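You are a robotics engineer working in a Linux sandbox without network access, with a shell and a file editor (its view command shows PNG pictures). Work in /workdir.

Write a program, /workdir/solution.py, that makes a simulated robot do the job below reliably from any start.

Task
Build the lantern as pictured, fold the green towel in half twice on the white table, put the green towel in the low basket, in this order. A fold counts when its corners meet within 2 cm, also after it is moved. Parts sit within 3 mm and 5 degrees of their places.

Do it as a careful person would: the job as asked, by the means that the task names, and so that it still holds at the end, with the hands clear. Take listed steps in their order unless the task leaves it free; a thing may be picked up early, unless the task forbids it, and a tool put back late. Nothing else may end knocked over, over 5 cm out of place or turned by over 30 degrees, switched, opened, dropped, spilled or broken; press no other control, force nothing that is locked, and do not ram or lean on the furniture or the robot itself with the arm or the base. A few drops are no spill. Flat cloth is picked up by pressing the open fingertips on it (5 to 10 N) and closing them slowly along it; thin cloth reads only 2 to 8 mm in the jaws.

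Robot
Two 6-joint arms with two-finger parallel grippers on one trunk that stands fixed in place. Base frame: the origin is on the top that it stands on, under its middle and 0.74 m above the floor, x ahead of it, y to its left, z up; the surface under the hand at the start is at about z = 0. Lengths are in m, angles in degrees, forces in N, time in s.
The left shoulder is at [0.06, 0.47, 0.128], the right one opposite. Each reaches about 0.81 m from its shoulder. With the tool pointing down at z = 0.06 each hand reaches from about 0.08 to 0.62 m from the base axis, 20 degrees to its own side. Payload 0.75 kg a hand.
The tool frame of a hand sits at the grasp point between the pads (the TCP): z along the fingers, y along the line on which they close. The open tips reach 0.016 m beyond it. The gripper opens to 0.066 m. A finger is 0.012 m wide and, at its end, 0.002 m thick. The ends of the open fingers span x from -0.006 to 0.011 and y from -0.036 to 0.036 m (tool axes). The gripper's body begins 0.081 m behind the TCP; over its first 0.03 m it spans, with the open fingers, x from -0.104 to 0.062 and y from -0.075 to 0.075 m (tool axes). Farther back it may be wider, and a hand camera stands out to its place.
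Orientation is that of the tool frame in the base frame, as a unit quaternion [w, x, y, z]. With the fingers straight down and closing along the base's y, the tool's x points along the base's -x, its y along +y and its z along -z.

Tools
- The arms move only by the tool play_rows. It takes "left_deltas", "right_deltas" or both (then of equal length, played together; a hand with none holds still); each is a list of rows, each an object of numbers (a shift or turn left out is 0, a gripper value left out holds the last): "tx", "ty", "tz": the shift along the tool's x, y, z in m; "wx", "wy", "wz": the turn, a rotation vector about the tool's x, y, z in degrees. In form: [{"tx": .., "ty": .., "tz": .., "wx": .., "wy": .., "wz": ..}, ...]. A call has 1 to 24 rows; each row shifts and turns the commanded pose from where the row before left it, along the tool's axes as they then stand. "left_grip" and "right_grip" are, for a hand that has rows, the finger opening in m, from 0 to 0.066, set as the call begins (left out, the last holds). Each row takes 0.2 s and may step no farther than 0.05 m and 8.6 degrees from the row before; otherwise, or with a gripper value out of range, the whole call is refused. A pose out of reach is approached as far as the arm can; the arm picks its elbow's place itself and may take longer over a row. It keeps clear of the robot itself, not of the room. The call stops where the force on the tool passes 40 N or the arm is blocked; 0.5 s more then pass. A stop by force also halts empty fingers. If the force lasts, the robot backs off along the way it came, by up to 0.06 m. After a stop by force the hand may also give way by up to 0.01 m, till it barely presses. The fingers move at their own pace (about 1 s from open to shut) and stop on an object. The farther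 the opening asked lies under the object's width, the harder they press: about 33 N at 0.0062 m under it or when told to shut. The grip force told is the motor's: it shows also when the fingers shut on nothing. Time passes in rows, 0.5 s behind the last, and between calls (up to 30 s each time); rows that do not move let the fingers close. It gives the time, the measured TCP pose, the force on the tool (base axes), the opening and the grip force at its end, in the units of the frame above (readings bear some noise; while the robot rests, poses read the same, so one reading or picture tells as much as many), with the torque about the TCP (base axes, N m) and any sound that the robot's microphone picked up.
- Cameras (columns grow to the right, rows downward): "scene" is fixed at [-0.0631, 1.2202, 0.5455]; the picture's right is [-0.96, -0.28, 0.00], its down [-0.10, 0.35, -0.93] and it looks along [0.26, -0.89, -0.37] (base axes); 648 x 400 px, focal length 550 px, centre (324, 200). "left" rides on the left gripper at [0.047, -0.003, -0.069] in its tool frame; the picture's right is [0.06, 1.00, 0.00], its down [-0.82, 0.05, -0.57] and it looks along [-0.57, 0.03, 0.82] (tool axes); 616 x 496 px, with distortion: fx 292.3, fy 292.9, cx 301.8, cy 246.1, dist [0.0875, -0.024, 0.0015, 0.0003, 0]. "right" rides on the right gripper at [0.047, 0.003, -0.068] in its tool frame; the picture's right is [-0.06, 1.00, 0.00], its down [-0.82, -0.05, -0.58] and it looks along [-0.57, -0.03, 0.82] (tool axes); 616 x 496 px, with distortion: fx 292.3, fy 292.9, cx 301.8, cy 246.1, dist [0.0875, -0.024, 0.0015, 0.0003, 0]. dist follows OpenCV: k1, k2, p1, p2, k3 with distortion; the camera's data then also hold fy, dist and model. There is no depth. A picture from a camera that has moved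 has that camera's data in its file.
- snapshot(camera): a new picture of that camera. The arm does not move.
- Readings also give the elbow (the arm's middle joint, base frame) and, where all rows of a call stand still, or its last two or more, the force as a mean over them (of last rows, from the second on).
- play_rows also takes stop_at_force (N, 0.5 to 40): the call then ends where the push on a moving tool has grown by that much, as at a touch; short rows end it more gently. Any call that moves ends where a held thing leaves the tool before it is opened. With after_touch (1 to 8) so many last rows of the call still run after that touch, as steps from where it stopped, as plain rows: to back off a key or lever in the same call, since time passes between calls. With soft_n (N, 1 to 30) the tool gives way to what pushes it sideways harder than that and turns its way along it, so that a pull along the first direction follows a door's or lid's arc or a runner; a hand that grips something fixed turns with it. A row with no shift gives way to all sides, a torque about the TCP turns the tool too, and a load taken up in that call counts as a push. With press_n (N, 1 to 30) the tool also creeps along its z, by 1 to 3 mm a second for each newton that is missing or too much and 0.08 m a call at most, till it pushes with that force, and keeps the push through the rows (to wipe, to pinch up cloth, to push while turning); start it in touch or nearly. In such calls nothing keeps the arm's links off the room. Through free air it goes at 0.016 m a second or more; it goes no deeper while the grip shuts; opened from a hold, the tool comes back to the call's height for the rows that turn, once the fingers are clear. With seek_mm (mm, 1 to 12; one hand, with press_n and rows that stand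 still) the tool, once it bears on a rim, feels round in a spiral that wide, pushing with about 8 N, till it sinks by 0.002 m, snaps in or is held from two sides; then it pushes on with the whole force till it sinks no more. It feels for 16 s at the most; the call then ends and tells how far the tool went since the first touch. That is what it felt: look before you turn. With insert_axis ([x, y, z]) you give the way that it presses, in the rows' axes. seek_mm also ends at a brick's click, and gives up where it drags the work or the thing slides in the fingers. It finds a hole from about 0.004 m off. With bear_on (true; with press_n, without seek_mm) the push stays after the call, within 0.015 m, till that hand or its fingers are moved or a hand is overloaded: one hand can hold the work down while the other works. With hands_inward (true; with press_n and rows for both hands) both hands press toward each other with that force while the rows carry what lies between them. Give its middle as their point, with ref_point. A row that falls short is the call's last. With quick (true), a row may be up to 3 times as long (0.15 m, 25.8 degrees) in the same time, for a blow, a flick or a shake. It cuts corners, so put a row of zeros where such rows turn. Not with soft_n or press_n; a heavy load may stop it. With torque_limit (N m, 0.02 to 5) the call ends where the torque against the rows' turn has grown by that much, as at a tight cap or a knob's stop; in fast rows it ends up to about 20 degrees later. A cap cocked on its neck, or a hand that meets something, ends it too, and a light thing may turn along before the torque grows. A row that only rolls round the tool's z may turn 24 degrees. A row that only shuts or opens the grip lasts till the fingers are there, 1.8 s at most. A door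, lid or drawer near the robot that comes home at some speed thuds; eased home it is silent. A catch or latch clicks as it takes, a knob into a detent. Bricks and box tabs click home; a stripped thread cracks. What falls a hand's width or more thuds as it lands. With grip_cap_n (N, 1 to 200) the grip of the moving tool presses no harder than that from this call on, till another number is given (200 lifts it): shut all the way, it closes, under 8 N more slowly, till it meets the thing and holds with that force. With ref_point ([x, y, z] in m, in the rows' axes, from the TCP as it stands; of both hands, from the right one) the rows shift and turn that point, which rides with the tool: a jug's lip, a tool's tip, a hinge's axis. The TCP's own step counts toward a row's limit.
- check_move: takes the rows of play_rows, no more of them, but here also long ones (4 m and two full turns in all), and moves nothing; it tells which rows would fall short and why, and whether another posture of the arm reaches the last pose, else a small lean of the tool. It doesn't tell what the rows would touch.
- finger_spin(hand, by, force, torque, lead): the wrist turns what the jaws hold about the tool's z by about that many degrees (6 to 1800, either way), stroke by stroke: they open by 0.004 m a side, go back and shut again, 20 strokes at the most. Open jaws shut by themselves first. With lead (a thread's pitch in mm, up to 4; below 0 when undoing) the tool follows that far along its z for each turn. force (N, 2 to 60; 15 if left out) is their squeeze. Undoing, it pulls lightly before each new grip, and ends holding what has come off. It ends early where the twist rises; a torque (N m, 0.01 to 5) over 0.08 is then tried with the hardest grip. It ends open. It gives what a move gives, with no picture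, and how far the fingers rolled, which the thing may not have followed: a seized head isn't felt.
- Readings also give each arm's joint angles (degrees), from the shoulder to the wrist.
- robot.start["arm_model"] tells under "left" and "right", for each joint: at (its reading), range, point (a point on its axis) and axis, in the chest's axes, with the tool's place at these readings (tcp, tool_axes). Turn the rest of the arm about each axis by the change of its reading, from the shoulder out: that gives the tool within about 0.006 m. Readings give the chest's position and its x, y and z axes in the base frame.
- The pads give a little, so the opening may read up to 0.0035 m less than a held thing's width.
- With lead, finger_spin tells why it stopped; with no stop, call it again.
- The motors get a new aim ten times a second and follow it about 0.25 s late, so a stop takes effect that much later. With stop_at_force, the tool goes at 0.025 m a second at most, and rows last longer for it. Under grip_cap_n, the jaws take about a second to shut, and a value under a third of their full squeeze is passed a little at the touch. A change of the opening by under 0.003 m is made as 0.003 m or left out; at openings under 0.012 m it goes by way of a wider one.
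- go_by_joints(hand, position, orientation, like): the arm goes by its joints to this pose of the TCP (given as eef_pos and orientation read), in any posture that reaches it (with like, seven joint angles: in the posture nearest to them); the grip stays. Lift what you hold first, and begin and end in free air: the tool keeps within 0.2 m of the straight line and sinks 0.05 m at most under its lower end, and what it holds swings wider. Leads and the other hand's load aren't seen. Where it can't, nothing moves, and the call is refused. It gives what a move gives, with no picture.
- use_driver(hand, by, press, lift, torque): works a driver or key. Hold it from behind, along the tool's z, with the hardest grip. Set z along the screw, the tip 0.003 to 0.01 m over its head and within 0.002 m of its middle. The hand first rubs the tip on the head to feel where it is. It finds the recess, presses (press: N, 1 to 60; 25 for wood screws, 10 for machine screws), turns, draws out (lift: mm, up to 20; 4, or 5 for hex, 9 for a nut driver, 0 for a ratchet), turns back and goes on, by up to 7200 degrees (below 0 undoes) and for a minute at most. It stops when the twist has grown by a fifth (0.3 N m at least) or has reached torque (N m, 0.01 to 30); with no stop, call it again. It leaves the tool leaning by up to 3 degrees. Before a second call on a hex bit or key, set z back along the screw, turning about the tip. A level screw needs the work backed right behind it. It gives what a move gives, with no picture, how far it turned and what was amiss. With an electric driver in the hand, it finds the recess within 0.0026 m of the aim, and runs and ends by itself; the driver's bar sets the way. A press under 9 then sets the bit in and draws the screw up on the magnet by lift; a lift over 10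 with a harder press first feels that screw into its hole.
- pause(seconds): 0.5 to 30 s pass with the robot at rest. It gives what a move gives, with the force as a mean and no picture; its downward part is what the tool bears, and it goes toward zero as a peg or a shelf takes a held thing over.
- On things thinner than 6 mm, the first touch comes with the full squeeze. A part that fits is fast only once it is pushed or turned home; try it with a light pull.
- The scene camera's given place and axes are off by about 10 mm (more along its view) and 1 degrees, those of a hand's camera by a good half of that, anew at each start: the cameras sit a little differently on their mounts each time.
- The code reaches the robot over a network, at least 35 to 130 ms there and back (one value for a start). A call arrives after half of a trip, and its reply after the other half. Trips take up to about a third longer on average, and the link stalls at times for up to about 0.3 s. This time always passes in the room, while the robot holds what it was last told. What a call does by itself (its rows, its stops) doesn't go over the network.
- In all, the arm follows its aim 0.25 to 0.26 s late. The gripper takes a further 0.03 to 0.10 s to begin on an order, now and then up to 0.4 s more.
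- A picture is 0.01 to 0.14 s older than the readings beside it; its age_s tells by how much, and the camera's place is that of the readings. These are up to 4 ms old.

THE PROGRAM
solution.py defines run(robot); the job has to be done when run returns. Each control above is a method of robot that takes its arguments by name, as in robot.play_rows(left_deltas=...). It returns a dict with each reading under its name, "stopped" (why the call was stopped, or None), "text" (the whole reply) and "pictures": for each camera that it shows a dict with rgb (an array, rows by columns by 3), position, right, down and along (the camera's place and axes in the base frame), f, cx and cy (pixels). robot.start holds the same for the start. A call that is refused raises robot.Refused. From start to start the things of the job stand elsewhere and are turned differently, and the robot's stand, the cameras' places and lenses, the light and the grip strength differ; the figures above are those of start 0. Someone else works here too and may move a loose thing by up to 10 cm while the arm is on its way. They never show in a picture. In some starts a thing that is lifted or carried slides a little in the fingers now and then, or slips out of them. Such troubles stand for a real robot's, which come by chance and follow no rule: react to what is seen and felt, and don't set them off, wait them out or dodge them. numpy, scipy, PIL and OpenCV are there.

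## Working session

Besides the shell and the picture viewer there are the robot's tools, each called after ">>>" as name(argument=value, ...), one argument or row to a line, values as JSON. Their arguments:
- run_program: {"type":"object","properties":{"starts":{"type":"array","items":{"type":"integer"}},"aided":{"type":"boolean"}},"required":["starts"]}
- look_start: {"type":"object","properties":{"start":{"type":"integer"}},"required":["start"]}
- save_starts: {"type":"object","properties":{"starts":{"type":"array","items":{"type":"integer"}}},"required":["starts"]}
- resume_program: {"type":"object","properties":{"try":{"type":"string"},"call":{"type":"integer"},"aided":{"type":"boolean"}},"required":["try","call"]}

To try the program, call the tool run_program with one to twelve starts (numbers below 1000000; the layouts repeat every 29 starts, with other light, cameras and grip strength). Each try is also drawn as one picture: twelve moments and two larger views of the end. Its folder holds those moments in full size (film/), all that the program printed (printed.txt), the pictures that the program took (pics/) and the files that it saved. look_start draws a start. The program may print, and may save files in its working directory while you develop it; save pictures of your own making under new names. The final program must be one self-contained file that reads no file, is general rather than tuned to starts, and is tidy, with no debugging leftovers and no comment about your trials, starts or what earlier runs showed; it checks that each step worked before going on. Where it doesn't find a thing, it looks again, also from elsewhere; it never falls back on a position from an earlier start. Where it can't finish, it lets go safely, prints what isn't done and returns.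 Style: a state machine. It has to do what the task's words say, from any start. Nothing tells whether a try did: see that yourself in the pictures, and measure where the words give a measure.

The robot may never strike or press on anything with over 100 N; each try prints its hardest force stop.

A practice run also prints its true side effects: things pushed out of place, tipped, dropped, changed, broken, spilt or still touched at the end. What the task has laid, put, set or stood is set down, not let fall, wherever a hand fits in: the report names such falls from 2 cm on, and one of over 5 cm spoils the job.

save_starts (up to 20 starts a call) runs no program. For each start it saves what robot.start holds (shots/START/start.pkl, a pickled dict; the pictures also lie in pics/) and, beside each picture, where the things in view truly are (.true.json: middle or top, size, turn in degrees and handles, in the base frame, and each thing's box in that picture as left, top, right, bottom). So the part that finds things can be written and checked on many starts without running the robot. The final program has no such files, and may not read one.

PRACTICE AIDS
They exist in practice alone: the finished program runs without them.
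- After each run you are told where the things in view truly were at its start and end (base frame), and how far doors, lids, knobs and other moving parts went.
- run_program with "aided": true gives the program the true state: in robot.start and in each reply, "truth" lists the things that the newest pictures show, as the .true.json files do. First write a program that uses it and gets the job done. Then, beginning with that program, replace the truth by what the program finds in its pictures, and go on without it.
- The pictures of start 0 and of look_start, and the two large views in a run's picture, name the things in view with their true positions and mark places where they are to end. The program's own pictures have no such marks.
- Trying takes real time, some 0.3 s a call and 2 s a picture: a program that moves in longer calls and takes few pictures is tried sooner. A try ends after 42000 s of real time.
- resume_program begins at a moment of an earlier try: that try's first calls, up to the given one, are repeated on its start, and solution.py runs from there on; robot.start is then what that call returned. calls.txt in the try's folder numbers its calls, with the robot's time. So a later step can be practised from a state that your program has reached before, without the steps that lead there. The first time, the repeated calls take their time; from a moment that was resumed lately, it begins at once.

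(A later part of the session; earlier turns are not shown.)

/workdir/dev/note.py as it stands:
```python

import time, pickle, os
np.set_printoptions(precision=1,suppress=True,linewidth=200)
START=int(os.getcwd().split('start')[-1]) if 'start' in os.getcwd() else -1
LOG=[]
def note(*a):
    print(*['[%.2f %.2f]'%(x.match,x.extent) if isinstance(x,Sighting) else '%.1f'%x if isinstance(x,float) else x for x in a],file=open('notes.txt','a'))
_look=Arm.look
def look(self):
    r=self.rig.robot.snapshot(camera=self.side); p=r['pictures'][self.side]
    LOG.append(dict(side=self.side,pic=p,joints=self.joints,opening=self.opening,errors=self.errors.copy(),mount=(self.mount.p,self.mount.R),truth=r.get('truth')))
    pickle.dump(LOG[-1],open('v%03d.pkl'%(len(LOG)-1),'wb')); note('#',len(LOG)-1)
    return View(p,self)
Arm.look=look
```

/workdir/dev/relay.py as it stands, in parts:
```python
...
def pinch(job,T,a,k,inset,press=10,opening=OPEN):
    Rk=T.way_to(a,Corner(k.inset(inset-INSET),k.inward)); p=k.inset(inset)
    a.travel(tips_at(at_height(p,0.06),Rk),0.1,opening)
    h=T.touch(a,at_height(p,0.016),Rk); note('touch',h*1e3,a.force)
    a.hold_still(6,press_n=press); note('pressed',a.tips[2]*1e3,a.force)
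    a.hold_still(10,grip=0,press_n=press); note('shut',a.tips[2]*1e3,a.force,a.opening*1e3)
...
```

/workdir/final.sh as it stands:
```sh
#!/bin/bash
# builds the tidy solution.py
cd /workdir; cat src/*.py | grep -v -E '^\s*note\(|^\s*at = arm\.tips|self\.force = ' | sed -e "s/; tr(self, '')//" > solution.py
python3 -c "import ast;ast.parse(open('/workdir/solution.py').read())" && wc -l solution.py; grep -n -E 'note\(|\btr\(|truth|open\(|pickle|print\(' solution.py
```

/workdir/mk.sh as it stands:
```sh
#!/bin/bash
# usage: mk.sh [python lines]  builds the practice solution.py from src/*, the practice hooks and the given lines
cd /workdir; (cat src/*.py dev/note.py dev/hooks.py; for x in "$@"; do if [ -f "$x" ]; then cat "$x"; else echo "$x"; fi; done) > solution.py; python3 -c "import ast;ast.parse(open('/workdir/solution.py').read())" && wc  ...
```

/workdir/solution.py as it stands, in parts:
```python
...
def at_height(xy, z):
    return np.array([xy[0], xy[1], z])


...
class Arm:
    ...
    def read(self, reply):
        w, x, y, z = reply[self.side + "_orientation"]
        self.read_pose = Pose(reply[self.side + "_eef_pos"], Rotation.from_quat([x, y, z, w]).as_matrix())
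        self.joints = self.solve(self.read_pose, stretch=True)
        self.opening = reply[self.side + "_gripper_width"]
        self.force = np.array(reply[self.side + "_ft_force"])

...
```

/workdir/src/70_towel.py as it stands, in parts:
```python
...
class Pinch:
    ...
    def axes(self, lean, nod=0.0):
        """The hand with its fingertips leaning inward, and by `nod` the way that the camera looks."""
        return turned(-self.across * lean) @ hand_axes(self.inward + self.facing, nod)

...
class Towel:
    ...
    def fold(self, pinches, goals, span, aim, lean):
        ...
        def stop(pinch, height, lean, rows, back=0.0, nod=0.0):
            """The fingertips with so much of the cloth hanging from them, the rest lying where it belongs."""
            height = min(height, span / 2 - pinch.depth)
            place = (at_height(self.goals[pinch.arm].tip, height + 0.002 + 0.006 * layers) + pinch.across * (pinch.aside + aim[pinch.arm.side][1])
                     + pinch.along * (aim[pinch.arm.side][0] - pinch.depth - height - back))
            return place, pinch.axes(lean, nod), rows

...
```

```bash
cd /workdir && for r in 161 162; do echo "--- $r"; grep -E '^(TRUTH|TROUBLE|STOPP)' runs/${r}_*/notes.txt | sed 's/| out.*top/top/' | cut -c1-130; done; cat > /tmp/patch.py <<'E'
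LAY = [(0.06, 0.25, 0.315, 20, 6), (0.135, 0.25, 0.222, 20, 7), (0.1, 0.3, 0.183, 20, 4), (0.028, 0.5, 0.107, 20, 6),
       (-0.03, 0.6, 0.055, 20, 5), (-0.065, 0.6, 0.038, 30, 4)]
E
./mk.sh /tmp/patch.py "BAIL=8" "resume_from({298:('157_start298',503),297:('155_start297',417)})"
```

```text
--- 161
TRUTH 202,-136,3 200,-146,7 207,-163,6 208,-147,22 | rel -5,27 -7,17 1,16 top 33 open 0.28
TRUTH 202,-136,3 201,-144,9 207,-150,4 209,-141,25 | rel -5,14 -6,6 2,9 top 33 open 0.27
TRUTH 202,-136,3 200,-146,7 207,-162,5 208,-146,21 | rel -5,26 -7,16 1,16 top 33 open 0.27
TRUTH 202,-133,3 201,-142,8 211,-157,7 210,-141,25 | rel -9,24 -10,15 -1,16 top 34 open 0.26
TRUTH 202,-134,3 200,-144,7 207,-160,4 208,-145,22 | rel -5,26 -7,16 1,15 top 34 open 0.27
TRUTH 200,-123,3 200,-129,10 206,-135,4 206,-125,26 | rel -6,12 -6,6 0,10 top 34 open 0.26
TRUTH 199,-129,3 199,-137,8 206,-153,5 205,-138,21 | rel -7,24 -7,16 -1,15 top 34 open 0.27
--- 162
TRUTH 187,-120,3 187,-134,8 193,-131,15 171,-118,14 | rel -6,11 -6,-3 -22,13 top 46 open 0.28
TRUTH 203,-124,3 206,-136,6 211,-135,18 199,-120,7 | rel -8,11 -5,-1 -12,15 top 46 open 0.27
TRUTH 200,-125,3 202,-137,8 207,-135,16 185,-120,11 | rel -7,10 -5,-2 -22,15 top 46 open 0.28
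TRUTH 214,-127,3 216,-140,7 223,-138,19 204,-123,11 | rel -9,11 -7,-2 -19,15 top 47 open 0.27
TRUTH 213,-128,3 215,-141,8 220,-138,16 197,-124,11 | rel -7,10 -5,-3 -23,14 top 46 open 0.28
TRUTH 244,-131,3 247,-143,9 251,-141,15 236,-126,5 | rel -7,10 -4,-2 -15,15 top 46 open 0.27
TRUTH 239,-132,3 243,-144,8 248,-141,15 222,-128,11 | rel -9,9 -5,-3 -26,13 top 46 open 0.28
2343 solution.py
```

>>> resume_program(
  try="157_start298",
  call=503,
  aided=true,
)

```text
start 298: the program ran to its end; ended at 839 s after 39 calls; force stops 0; side effects: none; picture: runs/163_start298/film.png
truly, at the start (base frame, m): lantern foot middle [0.117, 0.14, 0.015], turned 4.0 degrees; lantern cup middle [0.349, 0.216, 0.007], turned -60.0 degrees; lantern tealight middle [0.499, 0.31, 0.009], turned -14.0 degrees; lantern glass middle [0.501, 0.219, 0.035], turned 113.0 degrees; lantern band middle [0.291, 0.386, 0.008], turned 102.0 degrees; lantern crown middle [0.021, 0.237, 0.013], turned -83.0 degrees; green towel middle [0.343, -0.126, 0.004], its own corners [[0.21, -0.36, 0.003], [0.351, -0.235, 0.008], [0.461, 0.116, 0.003], [0.374, -0.067, 0.008]], 81% lying open; white table top [0.35, -0.1, 0.0], turned -90.0 degrees; low basket top [0.459, -0.453, 0.004], turned -87.0 degrees; leaflet middle [0.638, -0.085, 0.133], turned -92.0 degrees; low basket middle [0.459, -0.453, 0.034], turned -87.0 degrees; laundry powder box middle [0.7, 0.25, 0.118], turned -90.0 degrees
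truly, at the end (base frame, m): lantern foot middle [0.409, 0.424, 0.015], turned 74.0 degrees; lantern glass middle [0.409, 0.425, 0.059], turned 135.0 degrees; lantern band middle [0.409, 0.425, 0.032], turned 107.0 degrees; lantern crown middle [0.409, 0.424, 0.1], turned 16.0 degrees; green towel middle [0.45, -0.445, 0.016], its own corners [[0.345, -0.386, 0.007], [0.34, -0.382, 0.013], [0.321, -0.395, 0.007], [0.329, -0.394, 0.024]], 27% lying open; white table top [0.35, -0.1, 0.0], turned -90.0 degrees; low basket top [0.459, -0.452, 0.004], turned -87.0 degrees; low basket middle [0.459, -0.452, 0.034], turned -87.0 degrees; parts bin middle [0.395, -0.66, 0.063], turned -90.0 degrees; parts bin middle [0.65, 0.46, 0.063], turned -90.0 degrees; fabric softener middle [0.7, -0.45, 0.132], turned -90.0 degrees
Done.
```

>>> resume_program(
  try="155_start297",
  call=417,
  aided=true,
)

```text
start 297: the program ran to its end; ended at 680 s after 22 calls; force stops 0; side effects: none; picture: runs/164_start297/film.png
truly, at the start (base frame, m): lantern foot middle [0.139, 0.131, 0.015], turned 148.0 degrees; lantern cup middle [0.267, 0.408, 0.007], turned -86.0 degrees; lantern tealight middle [0.35, 0.235, 0.009], turned -60.0 degrees; lantern glass middle [0.539, 0.197, 0.035], turned 154.0 degrees; lantern band middle [0.445, 0.315, 0.008], turned 156.0 degrees; lantern crown middle [0.174, 0.343, 0.013], turned 86.0 degrees; green towel middle [0.371, -0.112, 0.004], its own corners [[0.237, -0.346, 0.003], [0.378, -0.221, 0.008], [0.489, 0.13, 0.003], [0.402, -0.053, 0.008]], 81% lying open; white table top [0.35, -0.1, 0.0], turned -90.0 degrees; low basket top [0.407, -0.45, 0.004], turned -89.0 degrees; leaflet middle [0.653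, -0.1, 0.133], turned -87.0 degrees; low basket middle [0.407, -0.45, 0.034], turned -89.0 degrees; laundry powder box middle [0.7, 0.25, 0.118], turned -90.0 degrees; fabric softener middle [0.7, -0.45, 0.132], turned -90.0 degrees
truly, at the end (base frame, m): lantern foot middle [0.379, 0.42, 0.015], turned -141.0 degrees; lantern cup middle [0.379, 0.421, 0.031], turned -76.0 degrees; lantern tealight middle [0.378, 0.421, 0.037], turned -30.0 degrees; lantern glass middle [0.38, 0.421, 0.059], turned 174.0 degrees; lantern band middle [0.381, 0.421, 0.032], turned 171.0 degrees; lantern crown middle [0.379, 0.422, 0.1], turned 127.0 degrees; green towel middle [0.406, -0.45, 0.016], its own corners [[0.292, -0.389, 0.007], [0.291, -0.384, 0.015], [0.287, -0.388, 0.02], [0.306, -0.387, 0.029]], 27% lying open; white table top [0.35, -0.1, 0.0], turned -90.0 degrees; low basket top [0.407, -0.45, 0.004], turned -89.0 degrees; low basket middle [0.407, -0.45, 0.034], turned -89.0 degrees; parts bin middle [0.395, -0.66, 0.063], turned -90.0 degrees; lid middle [0.7, -0.45, 0.249], turned -90.0 degrees; parts bin middle [0.65, 0.46, 0.063], turned -90.0 degrees; fabric softener middle [0.7, -0.45, 0.132], turned -90.0 degrees
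Done.
```

```bash
cd /workdir && python3 dev/tb.py 163 164 | cut -c1-400
```

```text
298 
      BASKET p3,20,11 l-4,10,6 M22 |tug L16 F11 r29 p5,24,16 l-4,9,8 M25 | L13
297 
      BASKET p1,5,-14 l-5,-1,-2 M19 | L19
```

```bash
cd /workdir && python3 - <<'E'
p='src/70_towel.py'; s=open(p).read()
old=s[s.index("            height = min(height, span / 2 - pinch.depth)"):s.index("            return place, pinch.axes(lean, nod), rows")]
new='''            height, (beyond, beside) = min(height, span / 2 - pinch.depth), aim[pinch.arm.side]
            place = (at_height(self.goals[pinch.arm].tip, height + 0.002 + 0.006 * layers) + pinch.across * (pinch.aside + beside)
                     + pinch.along * (beyond - pinch.depth - height - back))
'''
s=s.replace(old,new); open(p,'w').write(s)
E
./final.sh; python3 dev/unused.py; awk 'length>140' solution.py | wc -l; cp solution.py final_165.py; cat dev/meas.py
```

```text
2243 solution.py
2084:            print(f"{self.state}: {trouble}")
2189:            print("check_fold: the corners do not meet")
2231:        print("Not done: " + "; ".join(undone) if undone else "Done.")
unused def run
undefined {'least_squares', 'Rotation', 'np', 'cv2'}
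long []
blank runs []
0
import sys,numpy as np,ast
for l in sys.stdin:
    if not l.strip(): continue
    n,c=l.split(None,1); c=np.array(ast.literal_eval(c))*1e3
    d=lambda k:max(np.linalg.norm((a-b)[:k]) for a in c for b in c)
    e=c-c[0]
    print(n,'xy %.1f  3d %.1f  from mean xy %.1f'%(d(2),d(3),np.linalg.norm((c-c.mean(0))[:,:2],axis=1).max()),'p',-e[1:,0].round(),'l',-e[1:,1].round(),'z',c[:,2])
```

>>> run_program(
  starts=[300,301,302,303,304,305,306,307,308,309,310,311],
)

```text
start 300: the program ran to its end; ended at 1005 s after 600 calls; force stops 1, the hardest at 47 N; side effects: none; picture: runs/165_start300/film.png
truly, at the start (base frame, m): lantern foot middle [0.25, 0.448, 0.015], turned -96.0 degrees; lantern cup middle [0.178, 0.316, 0.007], turned -46.0 degrees; lantern tealight middle [0.347, 0.594, 0.009], turned -167.0 degrees; lantern glass middle [0.366, 0.498, 0.035], turned 93.0 degrees; lantern band middle [0.582, 0.505, 0.008], turned 28.0 degrees; lantern crown middle [0.404, 0.37, 0.013], turned 5.0 degrees; green towel middle [0.371, 0.088, 0.004], its own corners [[0.237, -0.146, 0.003], [0.378, -0.021, 0.008], [0.489, 0.33, 0.003], [0.402, 0.147, 0.008]], 81% lying open; white table top [0.35, 0.1, 0.0], turned -90.0 degrees; low basket top [0.366, -0.256, 0.004], turned -89.0 degrees; parts bin middle [0.395, -0.46, 0.063], turned -90.0 degrees; low basket middle [0.366, -0.256, 0.034], turned -89.0 degrees; parts bin middle [0.65, -0.46, 0.063], turned -90.0 degrees; laundry powder box middle [0.7, 0.45, 0.118], turned -90.0 degrees; lid middle [0.7, -0.25, 0.249], turned -90.0 degrees; fabric softener middle [0.7, -0.25, 0.132], turned -90.0 degrees; parts bin middle [0.65, 0.66, 0.063], turned -90.0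 degrees
truly, at the end (base frame, m): lantern foot middle [0.248, 0.639, 0.015], turned -47.0 degrees; lantern glass middle [0.248, 0.639, 0.059], turned 132.0 degrees; lantern band middle [0.249, 0.639, 0.032], turned -140.0 degrees; lantern crown middle [0.247, 0.639, 0.1], turned 64.0 degrees; green towel middle [0.356, -0.246, 0.016], its own corners [[0.245, -0.19, 0.007], [0.237, -0.194, 0.014], [0.235, -0.191, 0.02], [0.244, -0.182, 0.025]], 27% lying open; white table top [0.35, 0.1, 0.0], turned -90.0 degrees; low basket top [0.366, -0.256, 0.004], turned -89.0 degrees; parts bin middle [0.395, -0.46, 0.063], turned -90.0 degrees; low basket middle [0.366, -0.256, 0.034], turned -89.0 degrees; parts bin middle [0.65, -0.46, 0.063], turned -90.0 degrees; lid middle [0.7, -0.25, 0.249], turned -90.0 degrees; laundry powder box middle [0.7, 0.45, 0.118], turned -90.0 degrees
truly, parts that move: washing machine start button slides from 0 (shut) to 2 (open) mm: -0 at the start, -0 to -0 on the way, -0 at the end; washing machine power button slides from 0 (shut) to 2 (open) mm: -0 at the start, -0 to -0 on the way, -0 at the end
fit_part: stopped in row 3 (left hand): the force on the tool passed its limit at 47 N (the readings are from after the stop)
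pick_part: the tealight has been moved
check_part: the tealight does not sit in its place
check_part: the tealight does not sit in its place
open_flap: stopped in row 5 (left hand): the held thing left the tool
Done.

start 301: the program ran to its end; ended at 662 s after 417 calls; force stops 0; side effects: none; picture: runs/165_start301/film.png
truly, at the start (base frame, m): lantern foot middle [0.187, 0.151, 0.015], turned 120.0 degrees; lantern cup middle [0.524, 0.125, 0.007], turned -84.0 degrees; lantern tealight middle [0.304, 0.174, 0.009], turned 174.0 degrees; lantern glass middle [0.411, 0.269, 0.035], turned -107.0 degrees; lantern band middle [0.347, 0.455, 0.008], turned 5.0 degrees; lantern crown middle [0.53, 0.238, 0.013], turned -146.0 degrees; green towel middle [0.371, -0.112, 0.004], its own corners [[0.237, -0.346, 0.003], [0.378, -0.221, 0.008], [0.489, 0.13, 0.003], [0.402, -0.053, 0.008]], 81% lying open; white table top [0.35, -0.1, 0.0], turned -90.0 degrees; low basket top [0.377, -0.463, 0.004], turned -90.0 degrees; low basket middle [0.377, -0.463, 0.034], turned -90.0 degrees; laundry powder box middle [0.7, 0.25, 0.118], turned -90.0 degrees; leaflet middle [0.661, -0.132, 0.133], turned -91.0 degrees
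truly, at the end (base frame, m): lantern foot middle [0.244, 0.386, 0.015], turned 159.0 degrees; lantern glass middle [0.244, 0.386, 0.059], turned -97.0 degrees; lantern band middle [0.245, 0.385, 0.032], turned -14.0 degrees; lantern crown middle [0.245, 0.387, 0.1], turned -164.0 degrees; green towel middle [0.356, -0.456, 0.015], its own corners [[0.249, -0.386, 0.007], [0.24, -0.392, 0.008], [0.243, -0.401, 0.018], [0.248, -0.395, 0.025]], 27% lying open; white table top [0.35, -0.1, 0.0], turned -90.0 degrees; low basket top [0.377, -0.463, 0.004], turned -90.0 degrees; low basket middle [0.377, -0.463, 0.034], turned -90.0 degrees; parts bin middle [0.395, -0.66, 0.063], turned -90.0 degrees; parts bin middle [0.65, 0.46, 0.063], turned -90.0 degrees; fabric softener middle [0.7, -0.45, 0.132], turned -90.0 degrees
truly, parts that move: washing machine start button slides from 0 (shut) to 2 (open) mm: -0 at the start, -0 to -0 on the way, -0 at the end
Done.

start 302: the program ran to its end; ended at 749 s after 463 calls; force stops 0; side effects: none; picture: runs/165_start302/film.png
truly, at the start (base frame, m): lantern foot middle [0.16, 0.131, 0.015], turned -118.0 degrees; lantern cup middle [0.277, 0.189, 0.007], turned 27.0 degrees; lantern tealight middle [0.507, 0.171, 0.009], turned -15.0 degrees; lantern glass middle [0.342, 0.339, 0.035], turned 134.0 degrees; lantern band middle [0.543, 0.304, 0.008], turned -126.0 degrees; lantern crown middle [0.166, 0.352, 0.013], turned 25.0 degrees; green towel middle [0.328, -0.108, 0.004], its own corners [[0.206, -0.348, 0.003], [0.341, -0.216, 0.008], [0.435, 0.139, 0.003], [0.357, -0.047, 0.008]], 81% lying open; white table top [0.35, -0.1, 0.0], turned -90.0 degrees; low basket top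 [0.364, -0.454, 0.004], turned -88.0 degrees; leaflet middle [0.644, -0.091, 0.133], turned -88.0 degrees; low basket middle [0.364, -0.454, 0.034], turned -88.0 degrees; laundry powder box middle [0.7, 0.25, 0.118], turned -90.0 degrees
truly, at the end (base frame, m): lantern foot middle [0.411, 0.436, 0.015], turned -47.0 degrees; lantern glass middle [0.412, 0.437, 0.059], turned 155.0 degrees; lantern band middle [0.412, 0.436, 0.032], turned -117.0 degrees; lantern crown middle [0.413, 0.437, 0.1], turned 66.0 degrees; green towel middle [0.366, -0.444, 0.016], its own corners [[0.251, -0.386, 0.007], [0.242, -0.387, 0.013], [0.246, -0.397, 0.02], [0.256, -0.394, 0.027]], 27% lying open; white table top [0.35, -0.1, 0.0], turned -90.0 degrees; low basket top [0.364, -0.454, 0.004], turned -88.0 degrees; low basket middle [0.364, -0.454, 0.034], turned -88.0 degrees; parts bin middle [0.395, -0.66, 0.063], turned -90.0 degrees; lid middle [0.7, -0.45, 0.249], turned -90.0 degrees; parts bin middle [0.65, 0.46, 0.063], turned -90.0 degrees; fabric softener middle [0.7, -0.45, 0.132], turned -90.0 degrees
truly, parts that move: washing machine start button slides from 0 (shut) to 2 (open) mm: -0 at the start, -0 to -0 on the way, -0 at the end
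pick_part: the fingers have missed the band
Done.

start 303: the program ran to its end; ended at 695 s after 406 calls; force stops 0; side effects: none; picture: runs/165_start303/film.png
truly, at the start (base frame, m): lantern foot middle [0.315, 0.181, 0.015], turned -98.0 degrees; lantern cup middle [0.3, 0.396, 0.007], turned 127.0 degrees; lantern tealight middle [0.38, 0.299, 0.009], turned 3.0 degrees; lantern glass middle [0.47, 0.228, 0.035], turned -88.0 degrees; lantern band middle [0.474, 0.323, 0.008], turned -30.0 degrees; lantern crown middle [0.202, 0.253, 0.013], turned -41.0 degrees; green towel middle [0.387, -0.113, 0.004], its own corners [[0.253, -0.347, 0.003], [0.394, -0.222, 0.008], [0.505, 0.129, 0.003], [0.418, -0.054, 0.008]], 81% lying open; white table top [0.35, -0.1, 0.0], turned -90.0 degrees; low basket top [0.399, -0.453, 0.004], turned -90.0 degrees; leaflet middle [0.648, -0.105, 0.133], turned -93.0 degrees; low basket middle [0.399, -0.453, 0.034], turned -90.0 degrees
truly, at the end (base frame, m): lantern foot middle [0.407, 0.426, 0.015], turned -64.0 degrees; lantern glass middle [0.408, 0.427, 0.059], turned -67.0 degrees; lantern band middle [0.409, 0.427, 0.032], turned -22.0 degrees; lantern crown middle [0.409, 0.427, 0.1], turned 8.0 degrees; green towel middle [0.392, -0.451, 0.018], its own corners [[0.299, -0.373, 0.007], [0.288, -0.375, 0.01], [0.285, -0.382, 0.021], [0.294, -0.378, 0.029]], 26% lying open; white table top [0.35, -0.1, 0.0], turned -90.0 degrees; low basket top [0.399, -0.453, 0.004], turned -90.0 degrees; low basket middle [0.399, -0.453, 0.034], turned -90.0 degrees; parts bin middle [0.395, -0.66, 0.063], turned -90.0 degrees; lid middle [0.7, -0.45, 0.249], turned -90.0 degrees; parts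 bin middle [0.65, 0.46, 0.063], turned -90.0 degrees; fabric softener middle [0.7, -0.45, 0.132], turned -90.0 degrees
truly, parts that move: washing machine start button slides from 0 (shut) to 2 (open) mm: -0 at the start, -0 to -0 on the way, -0 at the end; washing machine power button slides from 0 (shut) to 2 (open) mm: -0 at the start, -0 to -0 on the way, -0 at the end
place_foot: stopped in row 8 (left hand): the held thing left the tool
place_foot: the foot has been moved
pick_part: the crown has been moved
Done.

start 304: the program ran to its end; ended at 760 s after 455 calls; force stops 0; side effects: none; picture: runs/165_start304/film.png
truly, at the start (base frame, m): lantern foot middle [0.416, 0.208, 0.015], turned -89.0 degrees; lantern cup middle [0.208, 0.188, 0.007], turned -88.0 degrees; lantern tealight middle [0.214, 0.041, 0.009], turned 145.0 degrees; lantern glass middle [0.154, 0.304, 0.035], turned 5.0 degrees; lantern band middle [0.316, 0.342, 0.008], turned 150.0 degrees; lantern crown middle [0.524, 0.315, 0.013], turned 101.0 degrees; green towel middle [0.388, -0.112, 0.004], its own corners [[0.251, -0.344, 0.003], [0.394, -0.221, 0.008], [0.509, 0.128, 0.003], [0.42, -0.054, 0.008]], 81% lying open; white table top [0.35, -0.1, 0.0], turned -90.0 degrees; low basket top [0.405, -0.469, 0.004], turned -91.0 degrees; leaflet middle [0.654, -0.117, 0.133], turned -86.0 degrees; laundry powder box middle [0.7, 0.25, 0.118], turned -90.0 degrees; low basket middle [0.405, -0.469, 0.034], turned -91.0 degrees
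truly, at the end (base frame, m): lantern foot middle [0.404, 0.434, 0.015], turned -59.0 degrees; lantern glass middle [0.405, 0.435, 0.059], turned 85.0 degrees; lantern band middle [0.405, 0.435, 0.032], turned -180.0 degrees; lantern crown middle [0.404, 0.436, 0.1], turned -168.0 degrees; green towel middle [0.391, -0.469, 0.016], its own corners [[0.283, -0.396, 0.007], [0.274, -0.397, 0.012], [0.282, -0.405, 0.019], [0.285, -0.406, 0.028]], 27% lying open; white table top [0.35, -0.1, 0.0], turned -90.0 degrees; low basket top [0.405, -0.469, 0.004], turned -91.0 degrees; low basket middle [0.405, -0.469, 0.034], turned -91.0 degrees; parts bin middle [0.395, -0.66, 0.063], turned -90.0 degrees; lid middle [0.7, -0.45, 0.249], turned -90.0 degrees; parts bin middle [0.65, 0.46, 0.063], turned -90.0 degrees; washing machine start button middle [0.213, 0.745, 0.021], slid to -0.0 (shut 0.0, open 0.002); fabric softener middle [0.7, -0.45, 0.132], turned -90.0 degrees; laundry powder box middle [0.7, 0.25, 0.118], turned -90.0 degrees
truly, parts that move: washing machine start button slides from 0 (shut) to 2 (open) mm: -0 at the start, -0 to -0 on the way, -0 at the end; washing machine power button slides from 0 (shut) to 2 (open) mm: -0 at the start, -0 to -0 on the way, -0 at the end
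survey: some of the lantern's parts are not in sight
pick_part: the glass has been moved
Done.

start 305: the program ran to its end; ended at 773 s after 454 calls; force stops 0; side effects: none; picture: runs/165_start305/film.png
truly, at the start (base frame, m): lantern foot middle [0.107, 0.12, 0.015], turned 91.0 degrees; lantern cup middle [0.212, 0.229, 0.007], turned 178.0 degrees; lantern tealight middle [0.297, 0.203, 0.009], turned 147.0 degrees; lantern glass middle [0.401, 0.209, 0.035], turned 47.0 degrees; lantern band middle [0.451, 0.375, 0.008], turned 132.0 degrees; lantern crown middle [0.33, 0.401, 0.013], turned 67.0 degrees; green towel middle [0.371, -0.112, 0.004], its own corners [[0.237, -0.346, 0.003], [0.378, -0.221, 0.008], [0.489, 0.13, 0.003], [0.402, -0.053, 0.008]], 81% lying open; white table top [0.35, -0.1, 0.0], turned -90.0 degrees; low basket top [0.41, -0.461, 0.004], turned -89.0 degrees; leaflet middle [0.629, -0.094, 0.133], turned -90.0 degrees; low basket middle [0.41, -0.461, 0.034], turned -89.0 degrees; laundry powder box middle [0.7, 0.25, 0.118], turned -90.0 degrees
truly, at the end (base frame, m): lantern foot middle [0.407, 0.48, 0.015], turned 90.0 degrees; lantern glass middle [0.407, 0.481, 0.059], turned 26.0 degrees; lantern band middle [0.406, 0.48, 0.032], turned 67.0 degrees; lantern crown middle [0.406, 0.481, 0.1], turned -22.0 degrees; green towel middle [0.4, -0.456, 0.016], its own corners [[0.293, -0.385, 0.007], [0.284, -0.384, 0.012], [0.292, -0.389, 0.021], [0.295, -0.392, 0.028]], 26% lying open; white table top [0.35, -0.1, 0.0], turned -90.0 degrees; low basket top [0.41, -0.461, 0.004], turned -89.0 degrees; low basket middle [0.41, -0.461, 0.034], turned -89.0 degrees; parts bin middle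 [0.395, -0.66, 0.063], turned -90.0 degrees; lid middle [0.7, -0.45, 0.249], turned -90.0 degrees; parts bin middle [0.65, 0.46, 0.063], turned -90.0 degrees; fabric softener middle [0.7, -0.45, 0.132], turned -90.0 degrees
truly, parts that move: washing machine start button slides from 0 (shut) to 2 (open) mm: -0 at the start, -0 to -0 on the way, -0 at the end
pick_part: the cup has been moved
pick_part: the fingers have missed the band
Done.

start 306: the program ran to its end; ended at 787 s after 479 calls; force stops 0; side effects: none; picture: runs/165_start306/film.png
truly, at the start (base frame, m): lantern foot middle [0.123, 0.089, 0.015], turned 93.0 degrees; lantern cup middle [0.277, 0.417, 0.007], turned -162.0 degrees; lantern tealight middle [0.242, 0.203, 0.009], turned -162.0 degrees; lantern glass middle [0.499, 0.201, 0.035], turned -82.0 degrees; lantern band middle [0.317, 0.298, 0.008], turned 112.0 degrees; lantern crown middle [0.159, 0.291, 0.013], turned -77.0 degrees; green towel middle [0.371, -0.112, 0.004], its own corners [[0.238, -0.346, 0.003], [0.378, -0.221, 0.008], [0.489, 0.13, 0.003], [0.402, -0.053, 0.008]], 81% lying open; white table top [0.35, -0.1, 0.0], turned -90.0 degrees; low basket top [0.363, -0.461, 0.004], turned -87.0 degrees; leaflet middle [0.627, -0.117, 0.133], turned -91.0 degrees; low basket middle [0.363, -0.461, 0.034], turned -87.0 degrees; laundry powder box middle [0.7, 0.25, 0.118], turned -90.0 degrees; lid middle [0.7, -0.45, 0.249], turned -90.0 degrees; fabric softener middle [0.7, -0.45, 0.132], turned -90.0 degrees
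truly, at the end (base frame, m): lantern foot middle [0.39, 0.418, 0.015], turned 163.0 degrees; lantern glass middle [0.39, 0.418, 0.059], turned -52.0 degrees; lantern band middle [0.39, 0.419, 0.032], turned 124.0 degrees; lantern crown middle [0.391, 0.419, 0.1], turned -27.0 degrees; green towel middle [0.351, -0.452, 0.016], its own corners [[0.238, -0.396, 0.007], [0.228, -0.393, 0.016], [0.237, -0.397, 0.02], [0.242, -0.395, 0.029]], 27% lying open; white table top [0.35, -0.1, 0.0], turned -90.0 degrees; low basket top [0.363, -0.461, 0.004], turned -87.0 degrees; low basket middle [0.363, -0.461, 0.034], turned -87.0 degrees; parts bin middle [0.395, -0.66, 0.063], turned -90.0 degrees; lid middle [0.7, -0.45, 0.249], turned -90.0 degrees; parts bin middle [0.65, 0.46, 0.063], turned -90.0 degrees; fabric softener middle [0.7, -0.45, 0.132], turned -90.0 degrees
truly, parts that move: washing machine start button slides from 0 (shut) to 2 (open) mm: -0 at the start, -0 to -0 on the way, -0 at the end
Done.

start 307: the program ran to its end; ended at 676 s after 411 calls; force stops 0; side effects: none; picture: runs/165_start307/film.png
truly, at the start (base frame, m): lantern foot middle [0.127, 0.131, 0.015], turned -65.0 degrees; lantern cup middle [0.387, 0.302, 0.007], turned -59.0 degrees; lantern tealight middle [0.173, 0.39, 0.009], turned 112.0 degrees; lantern glass middle [0.5, 0.312, 0.035], turned -112.0 degrees; lantern band middle [0.266, 0.301, 0.008], turned 157.0 degrees; lantern crown middle [0.335, 0.166, 0.013], turned 155.0 degrees; green towel middle [0.381, -0.114, 0.004], its own corners [[0.229, -0.336, 0.003], [0.38, -0.224, 0.008], [0.519, 0.117, 0.003], [0.418, -0.058, 0.008]], 81% lying open; white table top [0.35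, -0.1, 0.0], turned -90.0 degrees; low basket top [0.369, -0.461, 0.004], turned -90.0 degrees; leaflet middle [0.643, -0.122, 0.133], turned -83.0 degrees; low basket middle [0.369, -0.461, 0.034], turned -90.0 degrees; laundry powder box middle [0.7, 0.25, 0.118], turned -90.0 degrees
truly, at the end (base frame, m): lantern foot middle [0.325, 0.41, 0.015], turned -4.0 degrees; lantern glass middle [0.325, 0.41, 0.059], turned -102.0 degrees; lantern band middle [0.324, 0.41, 0.032], turned -146.0 degrees; lantern crown middle [0.325, 0.411, 0.1], turned -176.0 degrees; green towel middle [0.357, -0.454, 0.017], its own corners [[0.251, -0.386, 0.007], [0.24, -0.383, 0.011], [0.25, -0.387, 0.02], [0.252, -0.393, 0.026]], 27% lying open; white table top [0.35, -0.1, 0.0], turned -90.0 degrees; low basket top [0.369, -0.461, 0.004], turned -90.0 degrees; low basket middle [0.369, -0.461, 0.034], turned -90.0 degrees; parts bin middle [0.395, -0.66, 0.063], turned -90.0 degrees; lid middle [0.7, -0.45, 0.249], turned -90.0 degrees; parts bin middle [0.65, 0.46, 0.063], turned -90.0 degrees; fabric softener middle [0.7, -0.45, 0.132], turned -90.0 degrees
truly, parts that move: washing machine start button slides from 0 (shut) to 2 (open) mm: -0 at the start, -0 to -0 on the way, -0 at the end
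Done.

start 308: the program ran to its end; ended at 871 s after 503 calls; force stops 0; side effects: none; picture: runs/165_start308/film.png
truly, at the start (base frame, m): lantern foot middle [0.22, 0.243, 0.015], turned 10.0 degrees; lantern cup middle [0.56, 0.276, 0.007], turned 143.0 degrees; lantern tealight middle [0.473, 0.512, 0.009], turned -40.0 degrees; lantern glass middle [0.501, 0.367, 0.035], turned 1.0 degrees; lantern band middle [0.318, 0.545, 0.008], turned 138.0 degrees; lantern crown middle [0.392, 0.353, 0.013], turned -160.0 degrees; green towel middle [0.371, -0.012, 0.004], its own corners [[0.237, -0.246, 0.003], [0.378, -0.121, 0.008], [0.489, 0.23, 0.003], [0.402, 0.047, 0.008]], 81% lying open; white table top [0.35, 0.0, 0.0], turned -90.0 degrees; low basket top [0.39, -0.364, 0.004], turned -91.0 degrees; leaflet middle [0.662, 0.006, 0.133], turned -92.0 degrees; laundry powder box middle [0.7, 0.35, 0.118], turned -90.0 degrees; low basket middle [0.39, -0.364, 0.034], turned -91.0 degrees
truly, at the end (base frame, m): lantern foot middle [0.414, 0.561, 0.015], turned 80.0 degrees; lantern glass middle [0.414, 0.562, 0.059], turned 31.0 degrees; lantern band middle [0.415, 0.562, 0.032], turned 165.0 degrees; lantern crown middle [0.415, 0.563, 0.1], turned -120.0 degrees; green towel middle [0.389, -0.362, 0.016], its own corners [[0.283, -0.297, 0.007], [0.272, -0.293, 0.013], [0.278, -0.297, 0.021], [0.281, -0.302, 0.026]], 27% lying open; white table top [0.35, 0.0, 0.0], turned -90.0 degrees; low basket top [0.39, -0.364, 0.004], turned -91.0 degrees; low basket middle [0.39, -0.364, 0.034], turned -91.0 degrees; parts bin middle [0.395, -0.56, 0.063], turned -90.0 degrees; lid middle [0.7, -0.35, 0.249], turned -90.0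 degrees; fabric softener middle [0.7, -0.35, 0.132], turned -90.0 degrees; laundry powder box middle [0.7, 0.35, 0.118], turned -90.0 degrees
pick_part: the band has been moved
check_fold: the corners do not meet
Done.

start 309: the program ran to its end; ended at 728 s after 438 calls; force stops 0; side effects: none; picture: runs/165_start309/film.png
truly, at the start (base frame, m): lantern foot middle [0.106, 0.314, 0.015], turned 138.0 degrees; lantern cup middle [0.279, 0.53, 0.007], turned 154.0 degrees; lantern tealight middle [0.551, 0.475, 0.009], turned -55.0 degrees; lantern glass middle [0.467, 0.395, 0.035], turned 24.0 degrees; lantern band middle [0.285, 0.616, 0.008], turned -81.0 degrees; lantern crown middle [0.273, 0.359, 0.013], turned 15.0 degrees; green towel middle [0.384, 0.084, 0.004], its own corners [[0.235, -0.141, 0.003], [0.385, -0.026, 0.008], [0.519, 0.317, 0.003], [0.42, 0.14, 0.008]], 81% lying open; white table top [0.35, 0.1, 0.0], turned -90.0 degrees; low basket top [0.371, -0.259, 0.004], turned -92.0 degrees; parts bin middle [0.395, -0.46, 0.063], turned -90.0 degrees; low basket middle [0.371, -0.259, 0.034], turned -92.0 degrees; parts bin middle [0.65, -0.46, 0.063], turned -90.0 degrees; laundry powder box middle [0.7, 0.45, 0.118], turned -90.0 degrees; lid middle [0.7, -0.25, 0.249], turned -90.0 degrees; fabric softener middle [0.7, -0.25, 0.132], turned -90.0 degrees; parts bin middle [0.65, 0.66, 0.063], turned -90.0 degrees
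truly, at the end (base frame, m): lantern foot middle [0.41, 0.605, 0.015], turned -122.0 degrees; lantern glass middle [0.41, 0.606, 0.059], turned 52.0 degrees; lantern band middle [0.41, 0.606, 0.032], turned -133.0 degrees; lantern crown middle [0.41, 0.606, 0.1], turned 65.0 degrees; green towel middle [0.362, -0.246, 0.016], its own corners [[0.265, -0.165, 0.007], [0.254, -0.164, 0.013], [0.261, -0.169, 0.025], [0.268, -0.168, 0.029]], 27% lying open; white table top [0.35, 0.1, 0.0], turned -90.0 degrees; low basket top [0.371, -0.259, 0.004], turned -92.0 degrees; parts bin middle [0.395, -0.46, 0.063], turned -90.0 degrees; low basket middle [0.371, -0.259, 0.034], turned -92.0 degrees; parts bin middle [0.65, -0.46, 0.063], turned -90.0 degrees; lid middle [0.7, -0.25, 0.249], turned -90.0 degrees; laundry powder box middle [0.7, 0.45, 0.118], turned -90.0 degrees
pick_part: the band has been moved
Done.

start 310: the program ran to its end; ended at 699 s after 421 calls; force stops 0; side effects: none; picture: runs/165_start310/film.png
truly, at the start (base frame, m): lantern foot middle [0.299, 0.406, 0.015], turned 133.0 degrees; lantern cup middle [0.338, 0.16, 0.007], turned 165.0 degrees; lantern tealight middle [0.367, 0.3, 0.009], turned 78.0 degrees; lantern glass middle [0.567, 0.192, 0.035], turned 173.0 degrees; lantern band middle [0.455, 0.354, 0.008], turned 94.0 degrees; lantern crown middle [0.441, 0.171, 0.013], turned -93.0 degrees; green towel middle [0.384, -0.1, 0.004], its own corners [[0.233, -0.323, 0.003], [0.384, -0.21, 0.008], [0.521, 0.132, 0.003], [0.42, -0.044, 0.008]], 82% lying open; white table top [0.35, -0.1, 0.0], turned -90.0 degrees; leaflet middle [0.645, -0.099, 0.133], turned -88.0 degrees; laundry powder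 box middle [0.7, 0.25, 0.118], turned -90.0 degrees; low basket middle [0.397, -0.458, 0.034], turned -91.0 degrees
truly, at the end (base frame, m): lantern foot middle [0.3, 0.405, 0.015], turned 134.0 degrees; lantern glass middle [0.3, 0.405, 0.059], turned -157.0 degrees; lantern band middle [0.3, 0.406, 0.032], turned 96.0 degrees; lantern crown middle [0.299, 0.405, 0.1], turned -73.0 degrees; green towel middle [0.384, -0.455, 0.015], its own corners [[0.283, -0.376, 0.007], [0.278, -0.374, 0.012], [0.272, -0.387, 0.02], [0.285, -0.385, 0.027]], 26% lying open; white table top [0.35, -0.1, 0.0], turned -90.0 degrees; low basket top [0.397, -0.458, 0.004], turned -91.0 degrees; low basket middle [0.397, -0.458, 0.034], turned -91.0 degrees; parts bin middle [0.395, -0.66, 0.063], turned -90.0 degrees; parts bin middle [0.65, 0.46, 0.063], turned -90.0 degrees; fabric softener middle [0.7, -0.45, 0.132], turned -90.0 degrees
truly, parts that move: washing machine start button slides from 0 (shut) to 2 (open) mm: -0 at the start, -0 to -0 on the way, -0 at the end
pick_part: the tealight has been moved
Done.

start 311: the program ran to its end; ended at 706 s after 428 calls; force stops 0; side effects: none; picture: runs/165_start311/film.png
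truly, at the start (base frame, m): lantern foot middle [0.119, 0.318, 0.015], turned 5.0 degrees; lantern cup middle [0.241, 0.079, 0.007], turned 42.0 degrees; lantern tealight middle [0.21, 0.384, 0.009], turned 93.0 degrees; lantern glass middle [0.519, 0.24, 0.035], turned -7.0 degrees; lantern band middle [0.409, 0.28, 0.008], turned 72.0 degrees; lantern crown middle [0.259, 0.266, 0.013], turned -70.0 degrees; green towel middle [0.375, -0.123, 0.004], its own corners [[0.245, -0.359, 0.003], [0.384, -0.232, 0.008], [0.49, 0.121, 0.003], [0.406, -0.063, 0.008]], 81% lying open; white table top [0.35, -0.1, 0.0], turned -90.0 degrees; low basket top [0.399, -0.456, 0.004], turned -87.0 degrees; leaflet middle [0.628, -0.101, 0.133], turned -91.0 degrees; laundry powder box middle [0.7, 0.25, 0.118], turned -90.0 degrees; parts bin middle [0.65, 0.46, 0.063], turned -90.0 degrees; low basket middle [0.399, -0.456, 0.034], turned -87.0 degrees
truly, at the end (base frame, m): lantern foot middle [0.321, 0.402, 0.015], turned 56.0 degrees; lantern glass middle [0.321, 0.403, 0.059], turned 3.0 degrees; lantern band middle [0.322, 0.403, 0.032], turned 87.0 degrees; lantern crown middle [0.322, 0.403, 0.1], turned -40.0 degrees; green towel middle [0.394, -0.448, 0.017], its own corners [[0.292, -0.376, 0.011], [0.28, -0.379, 0.011], [0.276, -0.398, 0.017], [0.289, -0.391, 0.028]], 26% lying open; white table top [0.35, -0.1, 0.0], turned -90.0 degrees; low basket top [0.399, -0.456, 0.004], turned -87.0 degrees; low basket middle [0.399, -0.456, 0.034], turned -87.0 degrees; parts bin middle [0.395, -0.66, 0.063], turned -90.0 degrees; lid middle [0.7, -0.45, 0.249], turned -90.0 degrees; parts bin middle [0.65, 0.46, 0.063], turned -90.0 degrees; fabric softener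 middle [0.7, -0.45, 0.132], turned -90.0 degrees
truly, parts that move: washing machine start button slides from 0 (shut) to 2 (open) mm: -0 at the start, -0 to -0 on the way, -0 at the end
Done.
```

```bash
cd /workdir && python3 dev/meas.py <<'E'
300 [[0.245, -0.19, 0.007], [0.237, -0.194, 0.014], [0.235, -0.191, 0.02], [0.244, -0.182, 0.025]]
301 [[0.249, -0.386, 0.007], [0.24, -0.392, 0.008], [0.243, -0.401, 0.018], [0.248, -0.395, 0.025]]
302 [[0.251, -0.386, 0.007], [0.242, -0.387, 0.013], [0.246, -0.397, 0.02], [0.256, -0.394, 0.027]]
303 [[0.299, -0.373, 0.007], [0.288, -0.375, 0.01], [0.285, -0.382, 0.021], [0.294, -0.378, 0.029]]
304 [[0.283, -0.396, 0.007], [0.274, -0.397, 0.012], [0.282, -0.405, 0.019], [0.285, -0.406, 0.028]]
305 [[0.293, -0.385, 0.007], [0.284, -0.384, 0.012], [0.292, -0.389, 0.021], [0.295, -0.392, 0.028]]
306 [[0.238, -0.396, 0.007], [0.228, -0.393, 0.016], [0.237, -0.397, 0.02], [0.242, -0.395, 0.029]]
307 [[0.251, -0.386, 0.007], [0.24, -0.383, 0.011], [0.25, -0.387, 0.02], [0.252, -0.393, 0.026]]
308 [[0.283, -0.297, 0.007], [0.272, -0.293, 0.013], [0.278, -0.297, 0.021], [0.281, -0.302, 0.026]]
309 [[0.265, -0.165, 0.007], [0.254, -0.164, 0.013], [0.261, -0.169, 0.025], [0.268, -0.168, 0.029]]
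310 [[0.283, -0.376, 0.007], [0.278, -0.374, 0.012], [0.272, -0.387, 0.02], [0.285, -0.385, 0.027]]
311 [[0.292, -0.376, 0.011], [0.28, -0.379, 0.011], [0.276, -0.398, 0.017], [0.289, -0.391, 0.028]]
E
ls runs/165_start311/pics | grep png | tail -22 | tr '\n' ' '; ls runs/165_start300/pics | grep -c png; cat dev/pm.py
```

```text
300 xy 13.9  3d 19.7  from mean xy 8.2 p [ 8. 10.  1.] l [ 4.  1. -8.] z [ 7. 14. 20. 25.]
301 xy 16.2  3d 20.1  from mean xy 8.5 p [9. 6. 1.] l [ 6. 15.  9.] z [ 7.  8. 18. 25.]
302 xy 15.7  3d 22.1  from mean xy 7.8 p [ 9.  5. -5.] l [ 1. 11.  8.] z [ 7. 13. 20. 27.]
303 xy 16.6  3d 23.1  from mean xy 8.5 p [11. 14.  5.] l [2. 9. 5.] z [ 7. 10. 21. 29.]
304 xy 14.2  3d 23.3  from mean xy 8.1 p [ 9.  1. -2.] l [ 1.  9. 10.] z [ 7. 12. 19. 28.]
305 xy 13.6  3d 22.2  from mean xy 7.8 p [ 9.  1. -2.] l [-1.  4.  7.] z [ 7. 12. 21. 28.]
306 xy 14.1  3d 22.4  from mean xy 8.6 p [10.  1. -4.] l [-3.  1. -1.] z [ 7. 16. 20. 29.]
307 xy 15.6  3d 21.7  from mean xy 9.3 p [11.  1. -1.] l [-3.  1.  7.] z [ 7. 11. 20. 26.]
308 xy 12.7  3d 19.7  from mean xy 7.8 p [11.  5.  2.] l [-4. -0.  5.] z [ 7. 13. 21. 26.]
309 xy 14.6  3d 22.4  from mean xy 8.4 p [11.  4. -3.] l [-1.  4.  3.] z [ 7. 13. 25. 29.]
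310 xy 15.6  3d 22.0  from mean xy 9.9 p [ 5. 11. -2.] l [-2. 11.  9.] z [ 7. 12. 20. 27.]
311 xy 27.2  3d 27.9  from mean xy 14.6 p [12. 16.  3.] l [ 3. 22. 15.] z [11. 11. 17. 28.]
361_left.png 364_left.png 381_left.png 387_left.png 390_right.png 394_left.png 414_right.png 416_right.png 418_right.png 419_right.png 436_right.png 437_right.png 439_right.png 440_right.png 442_right.png 458_right.png 461_right.png 463_right.png 469_right.png 471_right.png 474_right.png 475_right.png 160
import sys,glob,cv2,numpy as np
run,cols,k=sys.argv[1],int(sys.argv[2]),float(sys.argv[3]); ims=[]
for n in sys.argv[4:]:
    im=cv2.imread(glob.glob('/workdir/runs/%s/pics/%03d_*.png'%(run,int(n)))[0]); im=cv2.resize(cv2.rotate(im,cv2.ROTATE_180),None,fx=k,fy=k,interpolation=cv2.INTER_AREA)
    im=np.uint8(np.clip(im*(215/np.percentile(im,95)),0,255)); cv2.putText(im,n,(4,16),0,0.55,(0,255,255),1); ims.append(im)
ims+=[ims[0]*0]*(-len(ims)%cols); cv2.imwrite('/workdir/out/m.png',np.vstack([np.hstack(ims[i:i+cols]) for i in range(0,len(ims),cols)]))
```

View /workdir/runs/165_start300/film.png

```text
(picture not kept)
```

```bash
cd /workdir && python3 dev/pm.py 165_start311 3 0.8 394 418 419 436 437 439 440 442 475
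```

```text
(no output)
```

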